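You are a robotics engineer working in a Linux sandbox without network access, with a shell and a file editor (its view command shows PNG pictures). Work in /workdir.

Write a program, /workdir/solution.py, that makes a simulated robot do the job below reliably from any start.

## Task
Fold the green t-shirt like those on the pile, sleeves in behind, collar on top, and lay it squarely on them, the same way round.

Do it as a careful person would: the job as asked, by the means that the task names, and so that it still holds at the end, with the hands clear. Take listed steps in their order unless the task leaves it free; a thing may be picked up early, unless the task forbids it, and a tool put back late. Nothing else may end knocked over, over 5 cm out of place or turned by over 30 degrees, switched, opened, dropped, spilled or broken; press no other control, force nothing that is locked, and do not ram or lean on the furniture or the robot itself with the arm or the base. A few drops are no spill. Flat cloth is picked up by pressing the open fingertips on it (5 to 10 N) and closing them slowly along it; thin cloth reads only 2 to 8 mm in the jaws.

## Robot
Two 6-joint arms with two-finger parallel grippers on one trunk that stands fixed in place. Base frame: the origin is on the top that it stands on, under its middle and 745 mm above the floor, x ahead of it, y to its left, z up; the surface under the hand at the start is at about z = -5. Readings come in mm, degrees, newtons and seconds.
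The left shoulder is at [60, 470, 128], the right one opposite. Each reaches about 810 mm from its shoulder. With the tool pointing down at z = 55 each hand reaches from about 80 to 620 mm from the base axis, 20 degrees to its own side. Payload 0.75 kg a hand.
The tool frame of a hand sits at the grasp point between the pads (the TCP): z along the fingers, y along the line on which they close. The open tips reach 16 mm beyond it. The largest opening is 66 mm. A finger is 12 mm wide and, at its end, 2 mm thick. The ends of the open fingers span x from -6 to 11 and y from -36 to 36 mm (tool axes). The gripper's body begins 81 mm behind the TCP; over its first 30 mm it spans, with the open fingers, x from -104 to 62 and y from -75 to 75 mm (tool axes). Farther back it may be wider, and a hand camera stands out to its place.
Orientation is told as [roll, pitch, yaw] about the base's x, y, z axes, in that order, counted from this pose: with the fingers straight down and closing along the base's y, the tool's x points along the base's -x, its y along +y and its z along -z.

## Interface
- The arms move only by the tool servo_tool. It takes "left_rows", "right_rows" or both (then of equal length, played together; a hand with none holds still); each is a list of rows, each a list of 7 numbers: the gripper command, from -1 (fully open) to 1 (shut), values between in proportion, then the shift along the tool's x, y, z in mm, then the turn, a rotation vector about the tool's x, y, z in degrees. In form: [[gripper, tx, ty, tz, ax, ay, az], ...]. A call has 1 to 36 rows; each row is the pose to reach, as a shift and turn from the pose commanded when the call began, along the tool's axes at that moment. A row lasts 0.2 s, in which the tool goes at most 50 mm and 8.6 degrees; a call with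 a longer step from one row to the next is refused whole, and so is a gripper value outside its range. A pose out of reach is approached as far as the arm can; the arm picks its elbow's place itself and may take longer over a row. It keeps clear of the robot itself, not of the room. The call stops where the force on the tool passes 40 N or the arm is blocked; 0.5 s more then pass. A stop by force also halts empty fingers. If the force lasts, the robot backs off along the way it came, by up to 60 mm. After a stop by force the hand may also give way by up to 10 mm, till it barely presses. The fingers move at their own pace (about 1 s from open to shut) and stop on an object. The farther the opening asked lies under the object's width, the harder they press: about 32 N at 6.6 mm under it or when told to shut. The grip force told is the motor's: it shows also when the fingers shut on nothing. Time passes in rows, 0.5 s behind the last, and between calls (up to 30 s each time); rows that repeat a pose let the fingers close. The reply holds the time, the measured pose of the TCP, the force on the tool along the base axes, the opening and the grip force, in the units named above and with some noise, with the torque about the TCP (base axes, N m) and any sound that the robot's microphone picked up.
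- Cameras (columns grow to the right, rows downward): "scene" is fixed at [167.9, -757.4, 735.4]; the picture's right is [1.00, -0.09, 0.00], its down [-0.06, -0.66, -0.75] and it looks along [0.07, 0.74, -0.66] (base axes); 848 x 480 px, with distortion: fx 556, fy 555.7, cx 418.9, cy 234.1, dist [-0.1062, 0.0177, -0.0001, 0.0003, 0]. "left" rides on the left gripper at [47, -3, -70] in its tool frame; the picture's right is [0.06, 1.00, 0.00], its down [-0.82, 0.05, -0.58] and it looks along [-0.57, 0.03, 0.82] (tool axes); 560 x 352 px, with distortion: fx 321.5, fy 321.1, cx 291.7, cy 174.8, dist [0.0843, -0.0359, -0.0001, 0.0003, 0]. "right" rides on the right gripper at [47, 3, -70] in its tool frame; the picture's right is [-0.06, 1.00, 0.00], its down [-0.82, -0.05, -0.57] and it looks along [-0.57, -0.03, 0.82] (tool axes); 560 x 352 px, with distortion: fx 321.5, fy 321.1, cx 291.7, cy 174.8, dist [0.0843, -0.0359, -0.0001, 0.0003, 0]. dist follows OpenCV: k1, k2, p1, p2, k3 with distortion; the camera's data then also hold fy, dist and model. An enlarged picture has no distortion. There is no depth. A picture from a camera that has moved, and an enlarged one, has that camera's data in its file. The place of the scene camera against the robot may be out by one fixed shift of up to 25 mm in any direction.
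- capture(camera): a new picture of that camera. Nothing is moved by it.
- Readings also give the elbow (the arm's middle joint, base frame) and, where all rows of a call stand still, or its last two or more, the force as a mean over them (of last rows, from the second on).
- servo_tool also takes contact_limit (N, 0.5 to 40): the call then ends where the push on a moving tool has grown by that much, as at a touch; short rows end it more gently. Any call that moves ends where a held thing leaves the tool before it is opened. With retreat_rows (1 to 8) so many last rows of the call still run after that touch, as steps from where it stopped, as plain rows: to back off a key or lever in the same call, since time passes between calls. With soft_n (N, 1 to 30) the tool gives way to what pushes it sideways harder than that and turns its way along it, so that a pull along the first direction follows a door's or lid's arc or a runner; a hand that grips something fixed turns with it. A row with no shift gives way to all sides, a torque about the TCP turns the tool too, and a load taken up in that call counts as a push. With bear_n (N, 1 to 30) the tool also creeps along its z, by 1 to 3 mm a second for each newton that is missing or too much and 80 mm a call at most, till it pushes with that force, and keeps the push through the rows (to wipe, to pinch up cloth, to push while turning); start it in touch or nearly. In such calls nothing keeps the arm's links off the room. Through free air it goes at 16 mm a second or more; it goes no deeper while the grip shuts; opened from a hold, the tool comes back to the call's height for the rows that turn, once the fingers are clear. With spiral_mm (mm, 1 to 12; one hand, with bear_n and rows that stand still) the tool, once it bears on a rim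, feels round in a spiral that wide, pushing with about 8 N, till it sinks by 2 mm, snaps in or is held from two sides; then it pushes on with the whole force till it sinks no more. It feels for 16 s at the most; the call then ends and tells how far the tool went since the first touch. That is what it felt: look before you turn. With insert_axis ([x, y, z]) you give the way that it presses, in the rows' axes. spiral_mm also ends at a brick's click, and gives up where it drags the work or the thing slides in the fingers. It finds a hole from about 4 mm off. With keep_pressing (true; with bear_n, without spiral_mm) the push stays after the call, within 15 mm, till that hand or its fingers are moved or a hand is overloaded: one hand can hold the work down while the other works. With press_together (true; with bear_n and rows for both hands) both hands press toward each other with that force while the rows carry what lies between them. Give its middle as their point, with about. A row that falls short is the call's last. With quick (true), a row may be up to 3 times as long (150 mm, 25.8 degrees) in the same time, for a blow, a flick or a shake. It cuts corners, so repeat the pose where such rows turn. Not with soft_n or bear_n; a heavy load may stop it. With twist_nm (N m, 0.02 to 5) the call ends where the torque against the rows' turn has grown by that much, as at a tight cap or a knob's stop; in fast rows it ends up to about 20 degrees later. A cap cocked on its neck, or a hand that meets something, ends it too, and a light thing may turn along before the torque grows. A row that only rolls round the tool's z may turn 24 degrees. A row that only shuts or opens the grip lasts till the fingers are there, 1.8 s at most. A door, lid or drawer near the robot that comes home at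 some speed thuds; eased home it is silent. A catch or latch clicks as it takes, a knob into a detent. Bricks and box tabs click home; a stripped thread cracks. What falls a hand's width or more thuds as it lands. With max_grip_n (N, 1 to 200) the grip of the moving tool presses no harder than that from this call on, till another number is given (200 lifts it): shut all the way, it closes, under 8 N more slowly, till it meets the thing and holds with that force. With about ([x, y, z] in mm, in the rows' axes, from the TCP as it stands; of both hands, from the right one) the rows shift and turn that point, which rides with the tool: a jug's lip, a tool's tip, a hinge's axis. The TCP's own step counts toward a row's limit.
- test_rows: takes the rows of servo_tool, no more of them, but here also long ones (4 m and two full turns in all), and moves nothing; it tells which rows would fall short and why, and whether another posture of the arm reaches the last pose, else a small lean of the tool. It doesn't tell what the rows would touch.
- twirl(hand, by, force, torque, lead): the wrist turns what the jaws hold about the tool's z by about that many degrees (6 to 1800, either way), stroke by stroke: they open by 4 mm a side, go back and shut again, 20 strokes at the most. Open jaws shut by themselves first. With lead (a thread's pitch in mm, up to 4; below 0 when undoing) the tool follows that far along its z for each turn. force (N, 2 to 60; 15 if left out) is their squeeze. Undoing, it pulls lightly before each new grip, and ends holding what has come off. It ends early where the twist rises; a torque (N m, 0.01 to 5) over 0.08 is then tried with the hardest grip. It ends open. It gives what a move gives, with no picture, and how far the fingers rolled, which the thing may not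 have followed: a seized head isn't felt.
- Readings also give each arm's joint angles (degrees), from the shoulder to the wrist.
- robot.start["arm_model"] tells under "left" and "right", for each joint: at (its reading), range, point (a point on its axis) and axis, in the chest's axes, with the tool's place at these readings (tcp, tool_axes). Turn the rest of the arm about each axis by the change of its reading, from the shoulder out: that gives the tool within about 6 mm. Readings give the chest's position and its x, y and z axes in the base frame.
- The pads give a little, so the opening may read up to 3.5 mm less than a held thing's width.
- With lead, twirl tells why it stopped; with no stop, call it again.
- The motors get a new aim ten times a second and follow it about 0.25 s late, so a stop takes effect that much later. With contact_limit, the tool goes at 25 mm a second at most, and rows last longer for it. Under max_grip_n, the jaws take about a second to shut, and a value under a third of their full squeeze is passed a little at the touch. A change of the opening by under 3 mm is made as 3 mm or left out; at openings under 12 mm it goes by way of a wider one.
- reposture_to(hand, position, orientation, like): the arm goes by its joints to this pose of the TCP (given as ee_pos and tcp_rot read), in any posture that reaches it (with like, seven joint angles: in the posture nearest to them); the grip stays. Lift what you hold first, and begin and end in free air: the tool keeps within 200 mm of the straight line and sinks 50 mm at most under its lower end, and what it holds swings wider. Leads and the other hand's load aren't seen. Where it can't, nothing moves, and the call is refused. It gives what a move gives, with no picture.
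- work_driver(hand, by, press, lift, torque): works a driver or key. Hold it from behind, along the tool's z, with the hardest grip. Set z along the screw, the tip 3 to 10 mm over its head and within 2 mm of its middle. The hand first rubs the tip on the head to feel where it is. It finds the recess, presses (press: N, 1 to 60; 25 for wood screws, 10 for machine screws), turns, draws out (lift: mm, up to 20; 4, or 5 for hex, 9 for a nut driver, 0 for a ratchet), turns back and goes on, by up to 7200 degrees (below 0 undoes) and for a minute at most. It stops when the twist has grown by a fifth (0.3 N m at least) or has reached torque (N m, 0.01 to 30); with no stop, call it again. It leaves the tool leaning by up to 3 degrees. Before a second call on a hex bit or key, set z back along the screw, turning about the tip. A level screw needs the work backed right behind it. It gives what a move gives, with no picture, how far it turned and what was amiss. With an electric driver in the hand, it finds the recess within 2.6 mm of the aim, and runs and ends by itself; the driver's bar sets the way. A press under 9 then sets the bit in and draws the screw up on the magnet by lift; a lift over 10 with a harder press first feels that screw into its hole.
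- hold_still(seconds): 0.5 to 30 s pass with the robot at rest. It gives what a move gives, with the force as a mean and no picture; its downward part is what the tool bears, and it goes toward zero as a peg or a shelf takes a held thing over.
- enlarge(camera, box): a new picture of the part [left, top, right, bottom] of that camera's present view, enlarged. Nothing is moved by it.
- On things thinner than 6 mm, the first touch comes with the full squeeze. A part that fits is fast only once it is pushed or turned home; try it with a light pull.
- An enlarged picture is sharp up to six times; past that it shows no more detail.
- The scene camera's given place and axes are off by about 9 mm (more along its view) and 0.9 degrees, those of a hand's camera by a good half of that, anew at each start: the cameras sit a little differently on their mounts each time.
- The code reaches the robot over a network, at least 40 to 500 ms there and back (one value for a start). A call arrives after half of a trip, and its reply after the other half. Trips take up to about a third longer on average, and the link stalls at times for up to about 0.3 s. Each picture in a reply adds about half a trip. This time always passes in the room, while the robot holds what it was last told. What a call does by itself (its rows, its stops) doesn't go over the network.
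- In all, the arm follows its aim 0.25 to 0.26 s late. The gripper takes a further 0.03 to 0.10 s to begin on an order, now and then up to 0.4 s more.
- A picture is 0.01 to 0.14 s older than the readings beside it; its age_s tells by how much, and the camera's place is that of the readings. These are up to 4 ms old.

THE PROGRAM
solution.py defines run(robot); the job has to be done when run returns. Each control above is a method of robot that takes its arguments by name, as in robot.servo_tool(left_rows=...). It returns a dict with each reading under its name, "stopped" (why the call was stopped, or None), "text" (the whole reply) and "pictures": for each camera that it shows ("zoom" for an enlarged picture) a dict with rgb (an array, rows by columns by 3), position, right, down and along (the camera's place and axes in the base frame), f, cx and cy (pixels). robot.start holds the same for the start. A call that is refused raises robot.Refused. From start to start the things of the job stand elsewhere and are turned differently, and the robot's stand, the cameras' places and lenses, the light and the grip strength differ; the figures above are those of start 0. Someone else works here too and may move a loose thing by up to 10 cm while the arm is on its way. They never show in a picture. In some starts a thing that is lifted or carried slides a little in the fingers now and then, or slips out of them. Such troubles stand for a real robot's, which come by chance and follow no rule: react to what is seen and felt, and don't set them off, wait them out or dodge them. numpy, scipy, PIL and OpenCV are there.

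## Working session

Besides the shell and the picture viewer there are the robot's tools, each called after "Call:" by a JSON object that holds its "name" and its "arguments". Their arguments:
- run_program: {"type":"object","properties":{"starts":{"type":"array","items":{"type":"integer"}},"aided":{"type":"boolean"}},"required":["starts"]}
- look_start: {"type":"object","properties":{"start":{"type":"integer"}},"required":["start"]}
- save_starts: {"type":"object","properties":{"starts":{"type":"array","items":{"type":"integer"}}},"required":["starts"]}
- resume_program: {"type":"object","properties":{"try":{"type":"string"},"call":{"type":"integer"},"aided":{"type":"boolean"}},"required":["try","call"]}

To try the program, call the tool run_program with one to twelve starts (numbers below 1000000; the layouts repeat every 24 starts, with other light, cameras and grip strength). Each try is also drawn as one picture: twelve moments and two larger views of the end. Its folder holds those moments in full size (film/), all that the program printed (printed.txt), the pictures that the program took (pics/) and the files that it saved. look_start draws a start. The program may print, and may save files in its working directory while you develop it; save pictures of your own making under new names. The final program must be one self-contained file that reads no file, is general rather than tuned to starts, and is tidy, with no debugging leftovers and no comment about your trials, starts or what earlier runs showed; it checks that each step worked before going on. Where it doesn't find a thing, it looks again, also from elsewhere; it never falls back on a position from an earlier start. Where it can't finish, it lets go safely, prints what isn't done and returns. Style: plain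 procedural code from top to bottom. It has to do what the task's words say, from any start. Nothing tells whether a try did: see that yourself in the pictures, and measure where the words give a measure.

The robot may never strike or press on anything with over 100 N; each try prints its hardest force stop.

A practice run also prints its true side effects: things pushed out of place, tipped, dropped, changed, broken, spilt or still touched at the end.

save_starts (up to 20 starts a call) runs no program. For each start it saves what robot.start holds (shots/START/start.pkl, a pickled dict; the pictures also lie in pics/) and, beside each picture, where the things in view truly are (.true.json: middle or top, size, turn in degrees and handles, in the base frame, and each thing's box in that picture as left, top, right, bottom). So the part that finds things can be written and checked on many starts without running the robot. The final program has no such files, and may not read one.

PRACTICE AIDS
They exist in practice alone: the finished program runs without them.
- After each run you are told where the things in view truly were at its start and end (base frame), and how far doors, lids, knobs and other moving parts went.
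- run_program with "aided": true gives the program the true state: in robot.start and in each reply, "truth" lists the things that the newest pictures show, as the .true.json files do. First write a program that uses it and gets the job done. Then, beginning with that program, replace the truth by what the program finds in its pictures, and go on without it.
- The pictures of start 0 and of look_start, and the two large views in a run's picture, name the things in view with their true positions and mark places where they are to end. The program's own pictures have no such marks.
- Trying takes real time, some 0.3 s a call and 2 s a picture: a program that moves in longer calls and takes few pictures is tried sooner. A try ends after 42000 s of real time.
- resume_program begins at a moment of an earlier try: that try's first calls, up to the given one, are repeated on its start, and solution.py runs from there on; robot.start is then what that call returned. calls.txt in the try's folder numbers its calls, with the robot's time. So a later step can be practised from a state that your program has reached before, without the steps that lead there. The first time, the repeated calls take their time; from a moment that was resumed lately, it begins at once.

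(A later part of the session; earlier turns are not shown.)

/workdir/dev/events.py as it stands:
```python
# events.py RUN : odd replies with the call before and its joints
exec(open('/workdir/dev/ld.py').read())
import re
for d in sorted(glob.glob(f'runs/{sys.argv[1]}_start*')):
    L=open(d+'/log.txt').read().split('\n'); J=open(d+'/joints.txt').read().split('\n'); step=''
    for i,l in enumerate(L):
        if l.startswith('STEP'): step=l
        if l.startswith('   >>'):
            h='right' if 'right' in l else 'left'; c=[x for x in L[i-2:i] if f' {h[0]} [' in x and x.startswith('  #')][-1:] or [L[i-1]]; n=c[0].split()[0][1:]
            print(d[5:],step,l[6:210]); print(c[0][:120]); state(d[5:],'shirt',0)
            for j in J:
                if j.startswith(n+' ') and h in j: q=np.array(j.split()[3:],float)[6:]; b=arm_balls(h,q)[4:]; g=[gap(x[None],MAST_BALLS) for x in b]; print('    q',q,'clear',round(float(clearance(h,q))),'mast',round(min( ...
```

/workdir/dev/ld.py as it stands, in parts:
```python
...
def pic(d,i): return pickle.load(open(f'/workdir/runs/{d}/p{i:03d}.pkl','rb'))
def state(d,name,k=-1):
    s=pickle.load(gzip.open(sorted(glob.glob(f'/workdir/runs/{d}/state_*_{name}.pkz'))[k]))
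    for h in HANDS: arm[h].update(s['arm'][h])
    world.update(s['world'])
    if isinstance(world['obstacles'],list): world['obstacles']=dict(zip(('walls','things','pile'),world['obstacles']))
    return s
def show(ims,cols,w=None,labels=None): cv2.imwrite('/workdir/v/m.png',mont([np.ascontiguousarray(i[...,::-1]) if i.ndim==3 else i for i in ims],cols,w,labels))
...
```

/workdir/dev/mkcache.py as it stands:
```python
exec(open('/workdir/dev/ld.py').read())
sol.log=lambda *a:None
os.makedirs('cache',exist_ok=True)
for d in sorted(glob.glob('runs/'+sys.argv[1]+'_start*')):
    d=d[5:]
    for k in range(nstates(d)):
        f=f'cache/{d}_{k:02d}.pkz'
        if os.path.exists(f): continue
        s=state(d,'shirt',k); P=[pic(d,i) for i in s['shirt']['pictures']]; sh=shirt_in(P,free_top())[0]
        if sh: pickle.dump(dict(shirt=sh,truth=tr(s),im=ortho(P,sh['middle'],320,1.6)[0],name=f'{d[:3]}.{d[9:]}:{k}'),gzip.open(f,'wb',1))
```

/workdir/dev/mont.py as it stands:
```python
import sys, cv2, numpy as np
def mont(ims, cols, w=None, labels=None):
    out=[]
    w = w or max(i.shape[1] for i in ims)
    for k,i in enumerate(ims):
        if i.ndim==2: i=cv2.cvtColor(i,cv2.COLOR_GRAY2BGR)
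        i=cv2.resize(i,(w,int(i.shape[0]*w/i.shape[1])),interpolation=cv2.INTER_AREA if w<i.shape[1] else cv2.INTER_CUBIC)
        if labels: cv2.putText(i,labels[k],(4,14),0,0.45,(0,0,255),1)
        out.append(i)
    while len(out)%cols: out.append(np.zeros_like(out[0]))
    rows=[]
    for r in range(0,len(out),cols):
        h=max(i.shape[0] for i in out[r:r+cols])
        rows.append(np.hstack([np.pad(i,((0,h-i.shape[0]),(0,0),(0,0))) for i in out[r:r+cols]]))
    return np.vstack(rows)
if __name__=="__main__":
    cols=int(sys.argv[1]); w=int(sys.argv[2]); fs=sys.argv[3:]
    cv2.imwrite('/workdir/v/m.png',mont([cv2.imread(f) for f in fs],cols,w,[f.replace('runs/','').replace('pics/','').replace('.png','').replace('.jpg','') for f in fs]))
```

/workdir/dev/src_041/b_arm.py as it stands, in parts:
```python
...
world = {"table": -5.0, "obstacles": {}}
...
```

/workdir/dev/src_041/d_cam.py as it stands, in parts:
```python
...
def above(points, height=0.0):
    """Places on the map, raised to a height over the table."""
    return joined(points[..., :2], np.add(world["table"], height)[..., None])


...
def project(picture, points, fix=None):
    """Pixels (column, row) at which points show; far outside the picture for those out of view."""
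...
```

```bash
cd /workdir; export OMP_NUM_THREADS=1; cat dev/sum.sh; dev/sum.sh 041 | cut -c1-420; python3 dev/events.py 041 | cut -c1-220 | head -20; python3 dev/onto.py 041 | cut -c1-220; (python3 dev/mkcache.py 041 >/dev/null 2>&1 &)
```

```text
#!/bin/bash
date; for d in runs/$1_start*; do echo "== ${d#*start}: $(grep -E '^(STEP|RESULT|FIT|[A-Za-z._]*(Error|Trouble|Refused))' $d/log.txt | sed -E 's/^FIT.*\] ([0-9]+\.[0-9]).*/[\1]/; s/STEP //; s/RESULT True//; s/RESULT False/FAIL/; s/OPTIONS up (.).* over (.)[a-z]* \{.*/u\1o\2/; s/ True//' | tr '\n' ' ' | tr -s ' ')"; done
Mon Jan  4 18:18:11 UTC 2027
== 48: shake FAIL shake stretch2 shake stretch2 [4.5] hem [14.9] [9.3] shoulders [13.3] edge sidesin inhalf onto Trouble cut off 
== 49: shake trail stretch2 [5.1] leftside sidesin inhalf onto shake trail stretch2 shake trail stretch2 Trouble cut off 
== 51: shake stretch2 [7.3] rightside FAIL [7.8] leftside [15.7] shake stretch2 shake stretch2 sidesin shake stretch2 shake stretch2 [7.7] shoulders sidesin FAIL sidesin FAIL Trouble cut off 
== 54: shake FAIL shake trail stretch2 edge [14.6] shake trail stretch2 shake trail trail trail shake Trouble cut off 
== 56: shake stretch2 edge [13.4] shoulders [14.8] hem FAIL [15.3] hem FAIL [13.7] hem FAIL [13.3] leftside sidesin inhalf shake stretch2 edge sidesin shake Trouble cut off 
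== 58: shake trail stretch2 [3.7] hem sidesin inhalf onto Trouble cut off 
== 59: shake trail stretch2 [15.2] leftside sidesin shake stretch2 shake stretch2 [5.3] hem [14.3] shoulders [11.4] Trouble cut off 
== 60: shake FAIL shake trail stretch2 edge Trouble the shirt is not to be found within reach on the table 
== 62: shake trail stretch2 edge [4.1] again [5.0] rightside sidesin inhalf onto Trouble cut off 
== 64: shake FAIL shake FAIL shake stretch2 [11.3] shake stretch2 shake stretch2 [8.7] shoulders sidesin inhalf onto Trouble cut off 
== 65: shake FAIL shake stretch2 edge [6.9] shoulders [17.0] hem sidesin inhalf onto Trouble cut off 
== 70: shake trail trail stretch2 shake stretch2 [4.1] hem [4.0] shoulders [15.8] hem sidesin inhalf onto Trouble cut off 
041_start49 STEP stretch2 True ['right hand out of reach, approached as far as the arm can: row 17 (row 17: joint 5 at its end (1 is at the shoulder); short by 10.0 mm and 3.0 degrees)']
  #135 go_to t=275.5 r [ 165.5 -412.3  463. ] err [0. 0. 0.] F [0.3, 0.0, 3.3] w 66.0 g 0.0 real 4
    q [ 65.2 -46.5  82.3 -22.3 110.6 -37.4] clear 162 mast 316 ball 16
041_start49 STEP onto True ['left hand out of reach, approached as far as the arm can: row 1 (row 1: the arm is stretched; short by 0.0 mm and 3.0 degrees)']
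  #227 play t=487.9 l [  98.3 -183.3   69. ] err [0. 0. 0.] F [-0.2, 1.0, 0.4] w 25.8 g 0.1 real 117
    q [-84.4  55.3  34.3  -8.   68.5 -47.8] clear 38 mast 88 ball 12
041_start56 STEP shoulders True ["right hand out of reach, approached as far as the arm can: row 15 (row 15: the arm would meet the robot's body; short by 13.0 mm and 3.0 degrees)"]
  #176 go_to t=355.2 r [ 147.2 -426.8  407.2] err [0. 0. 0.] F [-0.2, 1.0, 2.5] w 65.8 g 0.1 real 12
    q [  82.4  -89.7  125.5  -25.9   65.3 -123.4] clear 120 mast 432 ball 23
041_start58 STEP stretch2 True ["right hand out of reach, approached as far as the arm can: row 11 (row 11: the arm can't take that pose from this posture; short by 12.0 mm and 3.0 degrees)"]
  #138 go_to t=283.9 r [  66.8 -375.3  364.1] err [0. 0. 0.] F [0.3, 0.3, 4.0] w 66.0 g 0.0 real 3
    q [ 52.5 -57.3 105.4  16.1 107.7 100.8] clear 152 mast 355 ball 22
041_start58 STEP onto True ["left hand out of reach, approached as far as the arm can: row 1 (row 1: the arm can't take that pose from this posture; short by 0.0 mm and 5.0 degrees)"]
  #227 play t=488.1 l [138.  -93.7  82.3] err [0. 0. 0.] F [-0.4, -1.9, 0.4] w 26.2 g 0.2 real 235
    q [-82.2  27.8  83.7   0.3  39.2 -90.9] clear 72 mast 72 ball 17
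041_start60 STEP shake True ['stopped in row 23 (right hand): the held thing left the tool; the commanded pose is now the measured one']
  #99 play t=182.2 r [-109.2 -189.5  286.7] err [0. 0. 0.] F [0.0, -0.1, -1.3] w 0.7 g 0.0 real 166
    q [120.3  -6.1  86.    1.4  99.1  10.7] clear 50 mast 54 ball 16
041_start62 STEP inhalf True ["right hand out of reach, approached as far as the arm can: row 20 (row 20: the arm can't take that pose from this posture; short by 20.0 mm and 4.0 degrees)"]
  #266 go_to t=536.4 r [  45.4 -359.2  399. ] err [0. 0. 0.] F [1.0, -1.0, 2.2] w 66.0 g 0.1 real 5
48 11 lean [[-10.0, -42.0], [0.0, 42.0]] z/F/w [(4, 8, 9.6), (4, 12, 8.8)] [26.0, 25.6]
      [[2,-31],[13,35],[-2,-48],[13,13]] -> [[4,-52],[10,44],[4,-65],[12,4]]
49 7 lean [[18.0, -28.0], [-0.0, 42.0]] z/F/w [(8, 7, 13.0), (4, 12, 8.6)] [65.6, 65.8]
      [[-34,-26],[-28,47],[0,-9],[-17,45]] -> [[-33,-18],[-32,60],[4,1],[-20,57]]
58 7 lean [[10.0, -32.0], [-0.0, 42.0]] z/F/w [(8, 6, 12.2), (4, 14, 9.5)] [66.0, 66.0]
      [[-43,-48],[1,38],[-11,-23],[-18,51]] -> [[-53,-40],[-18,57],[-12,-7],[-21,66]]
62 9 lean [[-0.0, -32.0], [-10.0, 42.0]] z/F/w [(8, 6, 9.4), (1, 8, 6.8)] [26.2, 26.4]
      [[3,-14],[18,-21],[29,-7],[15,-1]] -> [[13,-3],[35,-7],[47,6],[28,15]]
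64 12 lean [[-28.0, -26.0], [0.0, 42.0]] z/F/w [(9, 4, 9.2), (9, 9, 8.8)] [65.7, 65.9]
      [[-4,-57],[-11,31],[-1,-65],[14,34]] -> [[-16,-60],[-19,34],[-12,-60],[10,38]]
65 9 lean [[-0.0, -32.0], [-0.0, 42.0]] z/F/w [(3, 8, 8.8), (8, 11, 13.0)] [26.0, 26.3]
      [[12,-32],[-18,30],[-9,-51],[40,17]] -> [[31,-35],[3,49],[-5,-37],[51,22]]
70 12 lean [[20.0, -32.0], [-20.0, 32.0]] z/F/w [(3, 8, 8.2), (5, 12, 11.6)] [25.5, 25.8]
      [[6,-51],[-19,56],[-14,-44],[10,24]] -> [[-36,-93],[-27,44],[-24,-67],[2,6]]
```

```bash
cd /workdir; export OMP_NUM_THREADS=1; cat dev/up.py dev/idx.py dev/seq.py dev/ld.py | cut -c1-330; sleep 200; pgrep -f mkcache
```

```text
# up.py RUN s:k,... cols w half : states turned upright by the print, with a 189x229 box and 50 mm ticks
exec(open('/workdir/dev/ld.py').read())
sol.log=lambda *a:None
run,items,cols,w,half=sys.argv[1:6]; w=int(w); half=int(half); ims=[];lab=[]
for n in items.split(','):
    s,k=n.split(':'); d=f'{run}_start{s}'; st=state(d,'shirt',int(k)); P=[pic(d,i) for i in st['shirt']['pictures']]; t=tr(st) if st['truth'] else None
    onp=norm(st['shirt']['middle']-world['pile'][0])<70; sh=st['shirt']
    o,a=world['pile'] if onp else (sh['middle'],sh['eggs'][1] if sh.get('eggs') else bearing(t['neck'][:2]-sh['middle']) if t else 0)
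    res=2*half/w; im,px=ortho(P,o,half*1.5,res,50 if onp else 12); c=im.shape[0]/2
    for ch,p in zip('hHsSn',t['own_corners']+[t['neck']] if t else []): cv2.circle(im,px(p),2,(255,0,0),-1); cv2.putText(im,ch,px(p),0,0.4,(255,0,0),1)
    M=cv2.getRotationMatrix2D((c,c),-float(a),1); M[:,2]+=w/2-c; im=cv2.warpAffine(im,M,(w,w))
    b=(PILE_SIZE[::-1]/2/res).astype(int); cv2.rectangle(im,tuple((w//2-b).tolist()),tuple((w//2+b).tolist()),(255,255,0),1)
    ims.append(im); lab.append(f'{n} {t["top_z"]-world["table"] if t else 0:.0f}')
show(ims,int(cols),w,lab)
# idx.py RUN regex offsets : s:k list of states after successful steps whose name matches
import sys,glob,re
out=[]
for d in sorted(glob.glob(f'/workdir/runs/{sys.argv[1]}_start*')):
    B=open(d+'/log.txt').read().split('\nSTATE'); v=''
    for k,b in enumerate(B[:-1]):
        m=re.findall(r'^STEP (\S+)',b,re.M); v=(re.findall(r'^VARIANT (.*)',b,re.M) or [v])[-1]
        if m and re.match(sys.argv[2],m[-1]) and 'RESULT True' in b:
            out+=[f"{d.split('start')[1]}:{k+int(o)}" for o in sys.argv[3].split(',')]
            if len(sys.argv)>4: print(out[-1],m[-1],v.replace("'",''),file=sys.stderr)
print(','.join(out))
# seq.py RUN s:a-b,... cols w : states with the pinches made on them (arrow = lean), labelled with the step that follows
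exec(open('/workdir/dev/ld.py').read())
import re
ims=[];lab=[]
for n in sys.argv[2].split(','):
    d,r=n.split(':'); r=[int(x) for x in r.split('-')]; B=open(f'runs/{sys.argv[1]}_start{d}/log.txt').read().split('\nSTATE')
    for k in range(r[0],r[-1]+1):
        for c in cached(f'{sys.argv[1]}_start{d}_{k:02d}'):
            im=marks(c)
            for l in re.findall(r'^PLAN.*',B[k+1],re.M):
                for h,v in re.findall(r'([lr]) \[(.*?)\]',l):
                    v=np.array(v.split(),float); cv2.line(im,c['px'](v[:2]-20*heading(v[3])),c['px'](v[:2]+20*heading(v[3])),(255,255,255),2)
            ims.append(im); lab.append(f"{d}:{k} A{c['shirt']['area']//1000} >{' '.join(re.findall(r'^STEP (.+) ',B[k+1],re.M))}")
show(ims,int(sys.argv[3]),int(sys.argv[4]),lab)
import sys; sys.path.insert(0,'/workdir/dev')
import sol
from sol import *
from mont import mont
import gzip, glob
def pic(d,i): return pickle.load(open(f'/workdir/runs/{d}/p{i:03d}.pkl','rb'))
def state(d,name,k=-1):
    s=pickle.load(gzip.open(sorted(glob.glob(f'/workdir/runs/{d}/state_*_{name}.pkz'))[k]))
    for h in HANDS: arm[h].update(s['arm'][h])
    world.update(s['world'])
    if isinstance(world['obstacles'],list): world['obstacles']=dict(zip(('walls','things','pile'),world['obstacles']))
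    return s
def show(ims,cols,w=None,labels=None): cv2.imwrite('/workdir/v/m.png',mont([np.ascontiguousarray(i[...,::-1]) if i.ndim==3 else i for i in ims],cols,w,labels))
def topview(im): return np.ascontiguousarray(im[::-1,::-1])
def ortho(P,mid,half=320,res=1.6,h=5):
    a=np.arange(half,-half,-res); G=above(np.stack(np.meshgrid(a+mid[0],a+mid[1],indexing='ij'),-1),h)
    out=np.zeros(G.shape,np.uint8); best=np.full(G.shape[:2],1e9)
    for p in P:
        im,ok=on_map(p,p['rgb'],G); c=camera_pose(p)[0]; d=np.where(ok,norm(G[...,:2]-c[:2])+3*np.maximum(0,15-cv2.distanceTransform(ok.astype(np.uint8),cv2.DIST_L2,3))*10,2e9); m=d<best; out[m]=im[m]; best[m]=d[m]
    px=lambda p:(int((mid[1]+half-p[1])/res),int((mid[0]+half-p[0])/res))
    return out,px
def tr(s):
    t=[x for x in s['truth'] if x['name']=='green t-shirt']; return t[0] if t else None
def draw_state(d,k,half=320,res=1.6,line=False,name='shirt'):
    s=state(d,name,k); sh=s['shirt']; im,px=ortho([pic(d,i) for i in sh['pictures']],sh['middle'],half,res)
    if line: cv2.polylines(im,[np.array([px(p) for p in sh['outline']])],True,(255,0,255),1)
    t=tr(s)
    if t:
        for c,p in zip('hHsSn',t['own_corners']+[t['neck']]): cv2.circle(im,px(p),2,(255,0,0),-1); cv2.putText(im,c,px(p),0,0.5,(255,0,0),1)
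    return im,px,s
def nstates(d,name='shirt'): return len(glob.glob(f'/workdir/runs/{d}/state_*_{name}.pkz'))
def reshirt(d,k):
    s=state(d,'shirt',k); return shirt_in([pic(d,i) for i in s['shirt']['pictures']],free_top())[0]
def draw_lie(im,px,lie):
    for l,c in zip(layers_of(lie),itertools.cycle(((255,255,0),(0,255,255),(255,0,255)))): cv2.polylines(im,[np.array([px(p) for p in l])],True,c,1)
def cached(pat): 
    for f in sorted(glob.glob(f'/workdir/cache/{pat}.pkz')):
        c=pickle.load(gzip.open(f)); m=c['shirt']['middle']; c['shirt']['area']=c['shirt']['mask'].sum()*4; c['px']=lambda p,m=m:(int((m[1]+320-p[1])/1.6),int((m[0]+320-p[0])/1.6)); yield c
def marks(c):
    im=c['im'].copy(); t=c['truth']
    for ch,p in zip('hHsSn',t['own_corners']+[t['neck']] if t else []): cv2.circle(im,c['px'](p),2,(255,0,0),-1); cv2.putText(im,ch,c['px'](p),0,0.5,(255,0,0),1)
    return im
```

```bash
cd /workdir; export OMP_NUM_THREADS=1; grep -h -E '^(CHECK|MEASURE)' runs/041_start{48,49,58,62,64,65,70}/log.txt | cut -c1-150 | tr -s ' '; python3 dev/up.py 041 48:10,49:6,58:6,62:8,64:11,65:8,70:11,48:11,49:7,58:7,62:9,64:12,65:9,70:12,48:12,49:8,58:8,62:10,64:13,65:10,70:13 7 230 170
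```

```text
MEASURE -264 133 offset [ 5.3 77.3] [177. 185. 188. 188. 179. 213. 198. 176. 150. 113. 96. 54.]
MEASURE -260 169 offset [13.7 15.1] [177. 177. 177. 177. 179. 180. 178. 176. 175. 177. 177. 176.]
MEASURE -58 163 offset [16.7 23.3] [180. 181. 178. 176. 182. 187. 188. 189. 192. 193. 190. 186.]
CHECK [ 9.1 19.5 5.3 8.4] [-4.5 10.6 1.8 10.5] [-43.9 -21.4] 11
MEASURE -175 165 offset [51.1 2.4] [114. 136. 159. 181. 202. 223. 282. 315. 381. 409. 379. 323.]
MEASURE -262 173 offset [ -8.3 -13.6] [174. 174. 170. 167. 157. 154. 157. 161. 164. 170. 175. 177.]
MEASURE -61 166 offset [-15.1 -13.5] [160. 166. 170. 175. 178. 183. 187. 191. 197. 200. 202. 203.]
CHECK [ 8.8 -18.3 -0.6 33.6] [ 5.2 -8.7 2.1 13. ] [-45.3 -1.3] -5
MEASURE -248 163 offset [ 14.3 -23.1] [108. 118. 128. 138. 143. 143. 153. 174. 180. 183. 187. 181.]
MEASURE -263 168 offset [-3.7 -4.1] [157. 160. 161. 161. 160. 160. 157. 157. 156. 153. 153. 150.]
MEASURE -56 160 offset [2.5 7.4] [162. 163. 170. 177. 179. 183. 187. 189. 189. 193. 192. 184.]
CHECK [ -1.9 -4.8 -13.4 10.8] [-0.4 -9.1 0.9 7.4] [-47.4 -6.7] -4
MEASURE -178 172 offset [60.2 23.5] [126. 145. 166. 187. 211. 234. 276. 310. 345. 376. 387. 344.]
MEASURE -251 170 offset [ -3.8 -13.3] [150. 169. 165. 163. 166. 169. 163. 161. 160. 161. 162. 159.]
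MEASURE -65 166 offset [-8.5 -8.1] [162. 161. 160. 162. 163. 169. 176. 172. 168. 168. 169. 169.]
CHECK [ 10.9 -28. -9.4 20.5] [ 1. -8.7 2.1 15.2] [-39.6 -18.3] -1
MEASURE -264 146 offset [ 6.1 47.9] [145. 157. 168. 171. 172. 168. 174. 172. 158. 146. 134. 112.]
MEASURE -128 160 offset [ 28.3 -35.9] [156. 180. 206. 236. 270. 418. 454. 466. 474. 464. 414. 334.]
MEASURE -269 162 offset [ 8.5 -2. ] [171. 168. 169. 164. 163. 163. 163. 159. 160. 160. 161. 159.]
MEASURE -68 161 offset [10.9 2.7] [166. 171. 173. 179. 184. 187. 188. 194. 195. 190. 181. 179.]
CHECK [ 14.7 1.7 -14.7 6.2] [ 7.3 -3.7 2.8 4.5] [-32.3 -13.4] 1
MEASURE -268 170 offset [ -2.3 -12.8] [161. 164. 164. 166. 166. 164. 160. 159. 159. 157. 159. 158.]
MEASURE -54 168 offset [ -4.4 -16.9] [159. 162. 162. 161. 163. 165. 166. 169. 171. 171. 173. 169.]
CHECK [ -3.6 -16.7 -3.5 0.3] [-4. -7.6 2.3 4.3] [-57.7 -2.6] 4
MEASURE -265 169 offset [-3.2 -7.9] [168. 162. 158. 162. 163. 164. 165. 164. 166. 168. 167. 169.]
MEASURE -55 168 offset [-3. -8.2] [164. 168. 170. 174. 180. 184. 187. 191. 195. 197. 196. 189.]
CHECK [ 12.6 29. -14.6 -21.6] [ 5.2 19.8 1.7 5.2] [-43. 27.] 3Traceback (most recent call last):
  File "/workdir/dev/up.py", line 6, in <module>
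    s,k=n.split(':'); d=f'{run}_start{s}'; st=state(d,'shirt',int(k)); P=[pic(d,i) for i in st['shirt']['pictures']]; t=tr(st) if st['truth'] else None
                                              ~~~~~^^^^^^^^^^^^^^^^^^
  File "<string>", line 8, in state
IndexError: list index out of range
```

View /workdir/v/m.png

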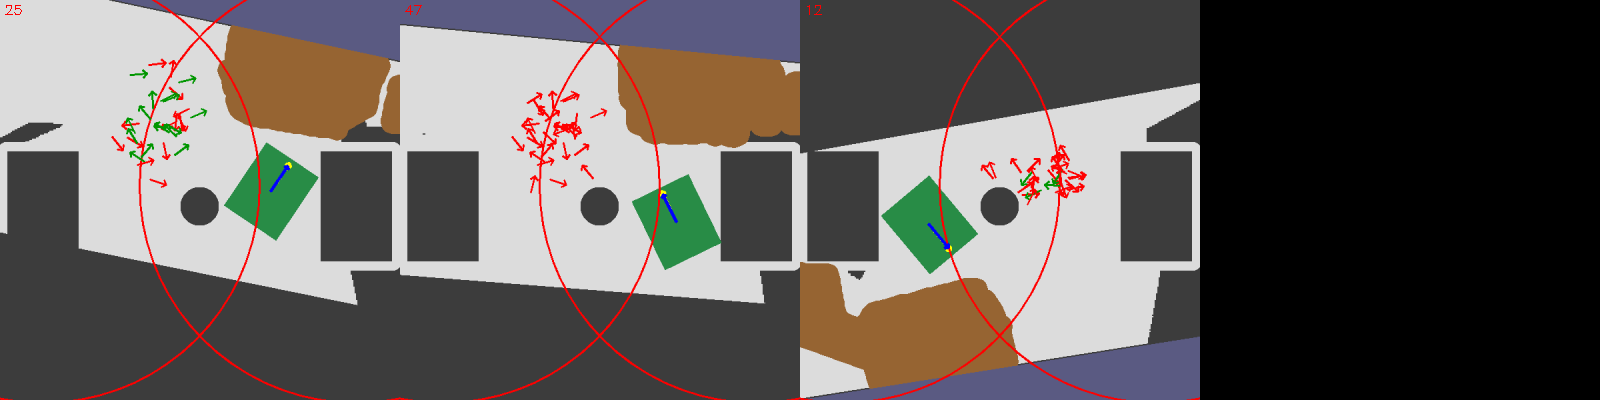

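```bash
cd /workdir; export OMP_NUM_THREADS=1; A=$(python3 dev/idx.py 041 onto -2),$(python3 dev/idx.py 041 onto -1),$(python3 dev/idx.py 041 onto 0); echo $A; python3 dev/up.py 041 $A 7 250 170
```

```text
48:9,49:5,58:5,62:7,64:10,65:7,70:10,48:10,49:6,58:6,62:8,64:11,65:8,70:11,48:11,49:7,58:7,62:9,64:12,65:9,70:12
```

View /workdir/v/m.png

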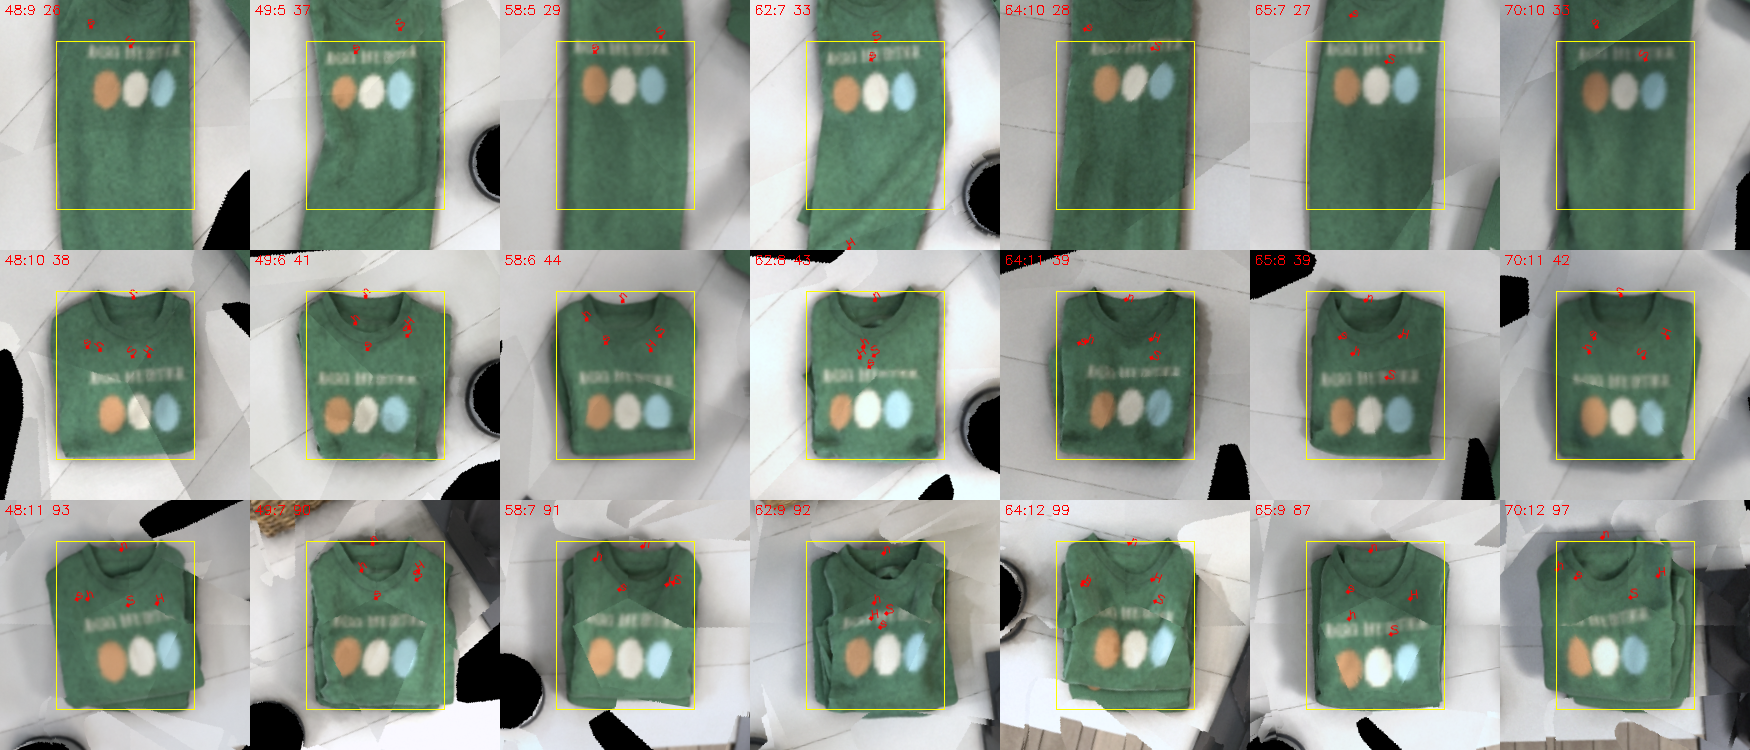

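```bash
cd /workdir; export OMP_NUM_THREADS=1; ls runs/041_start58 runs/041_start58/film | head -30 | tr '\n' ' '; python3 - <<'E'
import cv2,numpy as np
ims=[cv2.imread(f'/workdir/runs/041_start{s}/film.png') for s in (48,58,62,64,65,70)]
print(ims[0].shape)
E
cat > dev/ends.py <<'E'
# ends.py RUN : the check pictures after each transfer
exec(open('/workdir/dev/ld.py').read())
import subprocess
ims=[];lab=[]
A=sys.argv[2] if len(sys.argv)>2 else subprocess.check_output(f'python3 /workdir/dev/idx.py {sys.argv[1]} onto 0',shell=True,text=True).strip()
for n in A.split(','):
    s,k=n.split(':'); d=f'{sys.argv[1]}_start{s}'; st=state(d,'shirt',int(k)); P=[pic(d,i) for i in st['shirt']['pictures']]
    for p in (P+P)[:5]:
        c=project(p,above(world['pile'][0],45)[None])[0]; c=np.array(c).ravel()[:2]; ims.append(cv2.getRectSubPix(p['rgb'],(340,280),(float(c[0]),float(c[1])))); lab.append(n)
show(ims,5,300,lab)
E
grep -n "^def " src/d_cam.py src/e_survey.py src/g_shirt.py | cut -c1-110; python3 dev/ends.py 041
```

```text
runs/041_start58: calls.txt film film.png joints.txt log.txt p001.pkl p002.pkl p003.pkl p004.pkl p005.pkl p006.pkl p007.pkl p008.pkl p009.pkl p010.pkl p011.pkl p012.pkl p013.pkl p014.pkl p015.pkl p016.pkl p017.pkl p018.pkl p019.pkl p020.pkl p021.pkl p022.pkl p023.pkl p024.pkl (1000, 1280, 3)
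src/d_cam.py:8:def at(grid, points):
src/d_cam.py:14:def distance_to(mask):
src/d_cam.py:18:def depth_in(mask):
src/d_cam.py:23:def without_specks(mask, radius):
src/d_cam.py:27:def largest_part(mask):
src/d_cam.py:32:def above(points, height=0.0):
src/d_cam.py:37:def camera_axes(picture):
src/d_cam.py:41:def camera_pose(picture, fix=None):
src/d_cam.py:52:def project(picture, points, fix=None):
src/d_cam.py:63:def back_project(picture, pixels, height):
src/d_cam.py:72:def sample(image, pixels):
src/d_cam.py:76:def tinted(rgb, gains):
src/d_cam.py:80:def balance_white(hand, pictures):
src/d_cam.py:90:def take_picture(hand):
src/d_cam.py:99:def find_fingers(pictures):
src/d_cam.py:112:def in_view(picture):
src/d_cam.py:127:def on_map(picture, image, points):
src/d_cam.py:133:def viewing_posture(hand, eye, target, roll):
src/d_cam.py:149:def look_from(hand, eye, target, roll):
src/d_cam.py:155:def greenness(rgb):
src/d_cam.py:160:def find_eggs(picture):
src/d_cam.py:193:def prints_near(pictures, place, within):
src/e_survey.py:9:def wake_up(robot):
src/e_survey.py:21:def look_around(shift):
src/e_survey.py:39:def calibrate(near):
src/e_survey.py:58:def fit_arms(views):
src/e_survey.py:81:def set_pile(eggs):
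src/e_survey.py:88:def over_pile(points, margin=0):
src/e_survey.py:92:def pile_cells(margin):
src/e_survey.py:96:def free_top():
src/e_survey.py:100:def long_edges(cells, brown, plain, slope):
src/e_survey.py:121:def map_table(pictures):
src/e_survey.py:155:def survey():
src/g_shirt.py:6:def look_at(place, shift=(0, 0), height=500):
src/g_shirt.py:16:def outline_of(mask):
src/g_shirt.py:21:def cloth_pixels(picture):
src/g_shirt.py:28:def from_above(pictures, height):
src/g_shirt.py:42:def print_pose(printed, colours):
src/g_shirt.py:59:def shirt_in(pictures, where, height=4):
src/g_shirt.py:75:def see_shirt(near):
src/g_shirt.py:93:def see_pile(corners):
src/g_shirt.py:99:def pile_is_bare():
src/g_shirt.py:131:def turned_over(points, fold):
src/g_shirt.py:137:def on_table(points, lie):
src/g_shirt.py:144:def cut(polygon, beyond):
src/g_shirt.py:155:def layers_of(lie, pattern=PATTERN):
src/g_shirt.py:165:def inside(polygon, points):
src/g_shirt.py:169:def rim_of(polygon, step):
src/g_shirt.py:174:def refined(shirt, lie, sleeves=1.0):
src/g_shirt.py:193:def profile(points, middle):
src/g_shirt.py:198:def fit_one_fold(shirt):
src/g_shirt.py:219:def lies_flat(shirt):
src/g_shirt.py:229:def recognise(shirt):
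src/g_shirt.py:247:def corners_of(shirt):
src/g_shirt.py:251:def find_hem(shirt):
src/g_shirt.py:267:def lies_face_up(shirt, lie):
```

View /workdir/v/m.png

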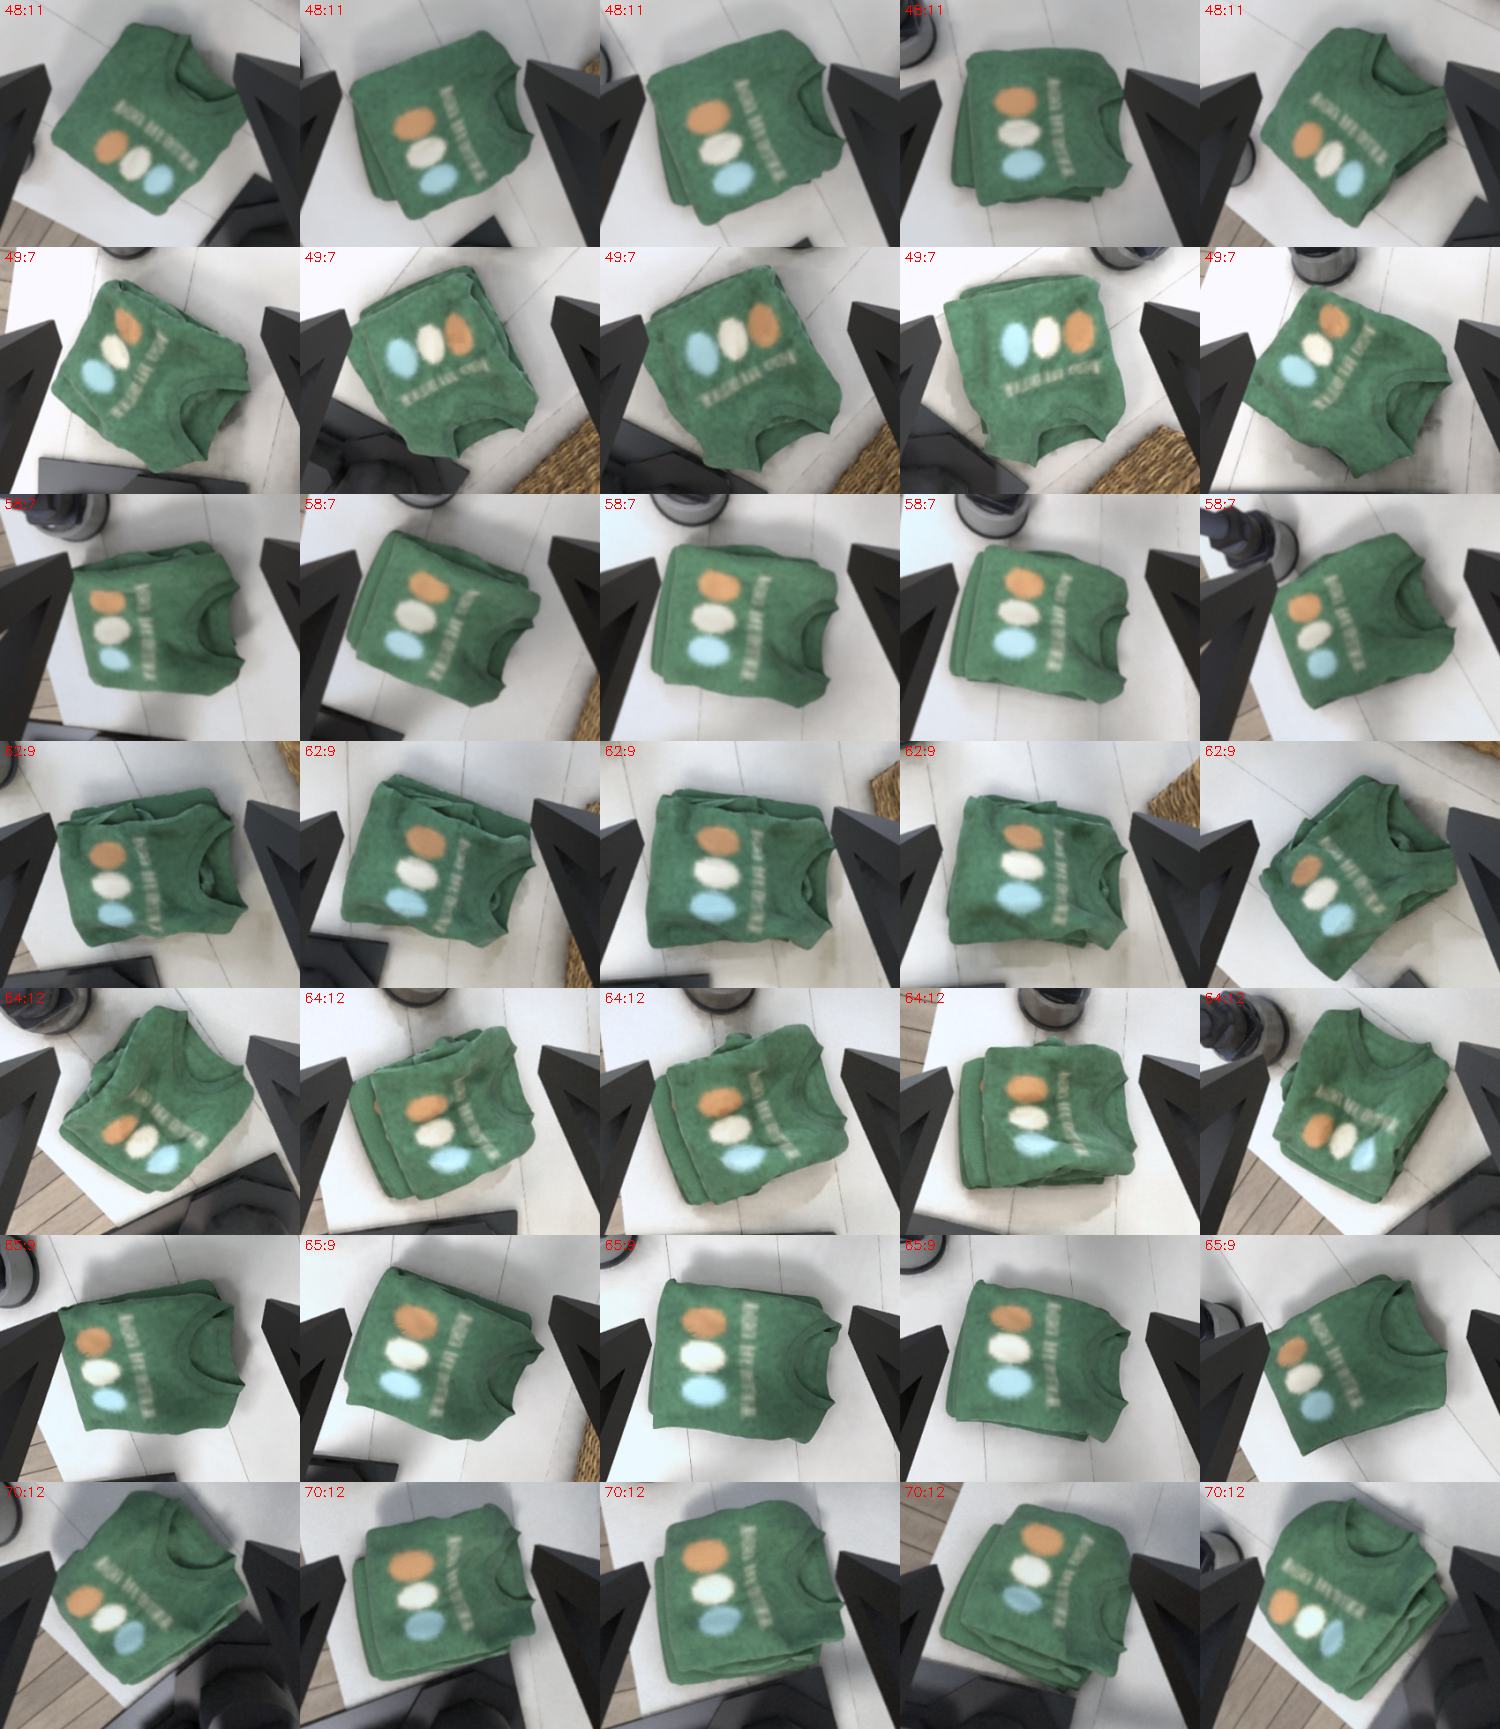

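```bash
cd /workdir; export OMP_NUM_THREADS=1; grep -A14 "def log_fit" dev/dbg.py | cut -c1-250; for s in 48 49 58 62 64 65 70; do echo == $s; awk '/^STEP onto/{f=1} f&&/^(twist|PLAN|TRUE|ONPILE|CHECK|PILE)/{print} /^CHECK/{f=0}' runs/041_start$s/log.txt | tr -s ' ' | cut -c1-260; done; python3 - <<'E'
exec(open('/workdir/dev/ld.py').read())
s=state('041_start58','shirt',7)
for t in s['truth']: print(t)
E
```

```text
def log_fit():
    t, p = truth(), truth("folded green t-shirt")
    if t and p:
        o, a = np.array(p["centre"][:2]), p["yaw"] + 90; a += 180 * (abs(wrap(a - world["pile"][1])) > 90)
        log("TRUE corners", seen_from(np.array(t["corners"])[:, :2], o, a).round().tolist(), "neck", seen_from(np.array(t["neck"][:2]), o, a).round(), "top", t["top_z"] - p["foot_top_z"][1], "pile", p["centre"], p["yaw"])


== 48
twist 1.0048591735576161e-14 score None min 75 LAG 0.0
PLAN r [221.9 43.1 4.9 218.8 39. 18.5] -> [ 186.9 -251.3 56. 252.6 17. 20.9] l [318.1 120.4 3.1 38.8 -32.8 -26.3] -> [ 223.8 -133.4 56. 72.6 -7.5 -23.9]
TRUE corners [[73.0, 112.0], [-111.0, 71.0], [-74.0, -107.0], [126.0, -44.0]] neck [107. 4.] top 53.0 pile [165.0, -178.0, 28.0] -108.0
CHECK [ 9.1 19.5 5.3 8.4] [-4.5 10.6 1.8 10.5] [-43.9 -21.4] 11
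== 49
twist 20.000000000000004 score None min 48 LAG 0.0
PLAN r [128. 35.7 4.5 61.7 6.4 32.9] -> [ 45.1 -291.2 56. 71.5 -7.9 7.9] l [218.3 131.5 4.9 46.7 -28.8 -30.6] -> [ 117.7 -181.4 56. 56.5 -3.8 -21.5]
TRUE corners [[87.0, 89.0], [-98.0, 76.0], [-102.0, -105.0], [82.0, -102.0]] neck [112. 6.] top 46.0 pile [45.0, -215.0, 25.0] -124.0
CHECK [ 8.8 -18.3 -0.6 33.6] [ 5.2 -8.7 2.1 13. ] [-45.3 -1.3] -5
== 58
twist 10.000000000000002 score None min 70 LAG 0.13
PLAN r [157.4 80.7 4.6 44.7 15.7 29.6] -> [ 159. -207.1 56. 98.9 -13.7 23.2] l [245.8 168.2 5. 44.7 -29.8 -29.6] -> [139.8 -84.2 56. 98.9 3.9 -24.7]
TRUE corners [[100.0, 73.0], [-93.0, 77.0], [-92.0, -90.0], [101.0, -89.0]] neck [103. -17.] top 49.0 pile [118.0, -156.0, 29.0] -82.0
CHECK [ -1.9 -4.8 -13.4 10.8] [-0.4 -9.1 0.9 7.4] [-47.4 -6.7] -4
== 62
twist 10.000000000000004 score None min 73 LAG 0.13
PLAN r [166.8 38.9 4.2 57.3 17.3 26.9] -> [ 259.9 -267.9 56. 82.5 3.3 24.8] l [221. 123.2 4. 57.3 -14.3 -40.7] -> [ 272.9 -168.5 56. 82.5 6.7 -26.1]
TRUE corners [[92.0, 66.0], [-110.0, 69.0], [-100.0, -110.0], [96.0, -98.0]] neck [106. -10.] top 51.0 pile [215.0, -211.0, 24.0] -98.0
CHECK [ 10.9 -28. -9.4 20.5] [ 1. -8.7 2.1 15.2] [-39.6 -18.3] -1
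== 64
twist 55.00000000000001 score None min 89 LAG 0.0
PLAN r [332.8 58.9 7.2 271.8 19. 32.6] -> [ 101. -237.1 56. 277.2 16.7 27.3] l [299.4 169.7 7.6 106.8 12.1 -40.2] -> [ 57.4 -130. 56. 112.2 5.7 -13.9]
TRUE corners [[105.0, -90.0], [110.0, 80.0], [-73.0, 84.0], [-79.0, -90.0]] neck [113. -5.] top 57.0 pile [37.0, -198.0, 23.0] -68.0
CHECK [ 14.7 1.7 -14.7 6.2] [ 7.3 -3.7 2.8 4.5] [-32.3 -13.4] 1
== 65
twist 3.794299872214038e-15 score None min 91 LAG 0.0
PLAN r [349.9 40.8 0.8 98.9 -4.9 31.6] -> [ 226.6 -223.7 56. 83.5 2.8 24.8] l [333.8 144.2 2.9 98.9 6.5 -41.5] -> [ 238.4 -119.8 56. 83.5 -2.8 -24.8]
TRUE corners [[112.0, 58.0], [-97.0, 81.0], [-100.0, -90.0], [86.0, -97.0]] neck [106. 9.] top 45.0 pile [188.0, -169.0, 24.0] -97.0
CHECK [ -3.6 -16.7 -3.5 0.3] [-4. -7.6 2.3 4.3] [-57.7 -2.6] 4
== 70
twist 40.0 score None min 97 LAG 0.13
PLAN r [175. 5. 1.1 201.8 22.3 30.4] -> [ 110.5 -320.9 56. 265.1 -21.2 -13.2] l [294.3 52.7 3.3 21.8 -22.3 -30.4] -> [ 121.5 -192.9 56. 85.1 17.8 -26.6]
TRUE corners [[112.0, -57.0], [93.0, 115.0], [-82.0, 110.0], [-93.0, -60.0]] neck [120. 31.] top 57.0 pile [76.0, -252.0, 25.0] -95.0
CHECK [ 12.6 29. -14.6 -21.6] [ 5.2 19.8 1.7 5.2] [-43. 27.] 3
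{'name': 'green t-shirt', 'centre': [118.0, -162.0, 58.0], 'corners': [[207.0, -70.0, 56.0], [15.0, -93.0, 59.0], [39.0, -258.0, 41.0], [230.0, -230.0, 55.0]], 'top_z': 88.0, 'own_corners': [[196.0, -98.0, 40.0], [176.0, -199.0, 40.0], [160.0, -137.0, 55.0], [180.0, -208.0, 63.0]], 'lies_open': 0.25, 'neck': [222.0, -159.0, 41.0]}
{'name': 'folded green t-shirt', 'centre': [118.0, -156.0, 29.0], 'size': [189.0, 229.0, 21.0], 'yaw': -82.0, 'tilt': 0, 'foot_top_z': [18.0, 39.0]}
{'name': 'folded green t-shirt', 'centre': [118.0, -169.0, 8.0], 'size': [189.0, 229.0, 21.0], 'yaw': -85.0, 'tilt': 0, 'foot_top_z': [-5.0, 20.0]}
{'name': 'washing basket', 'centre': [541.0, -240.0, 63.0], 'size': [360.0, 250.0, 130.0], 'yaw': -74.0, 'tilt': 0, 'foot_top_z': [-2.0, 128.0]}
```

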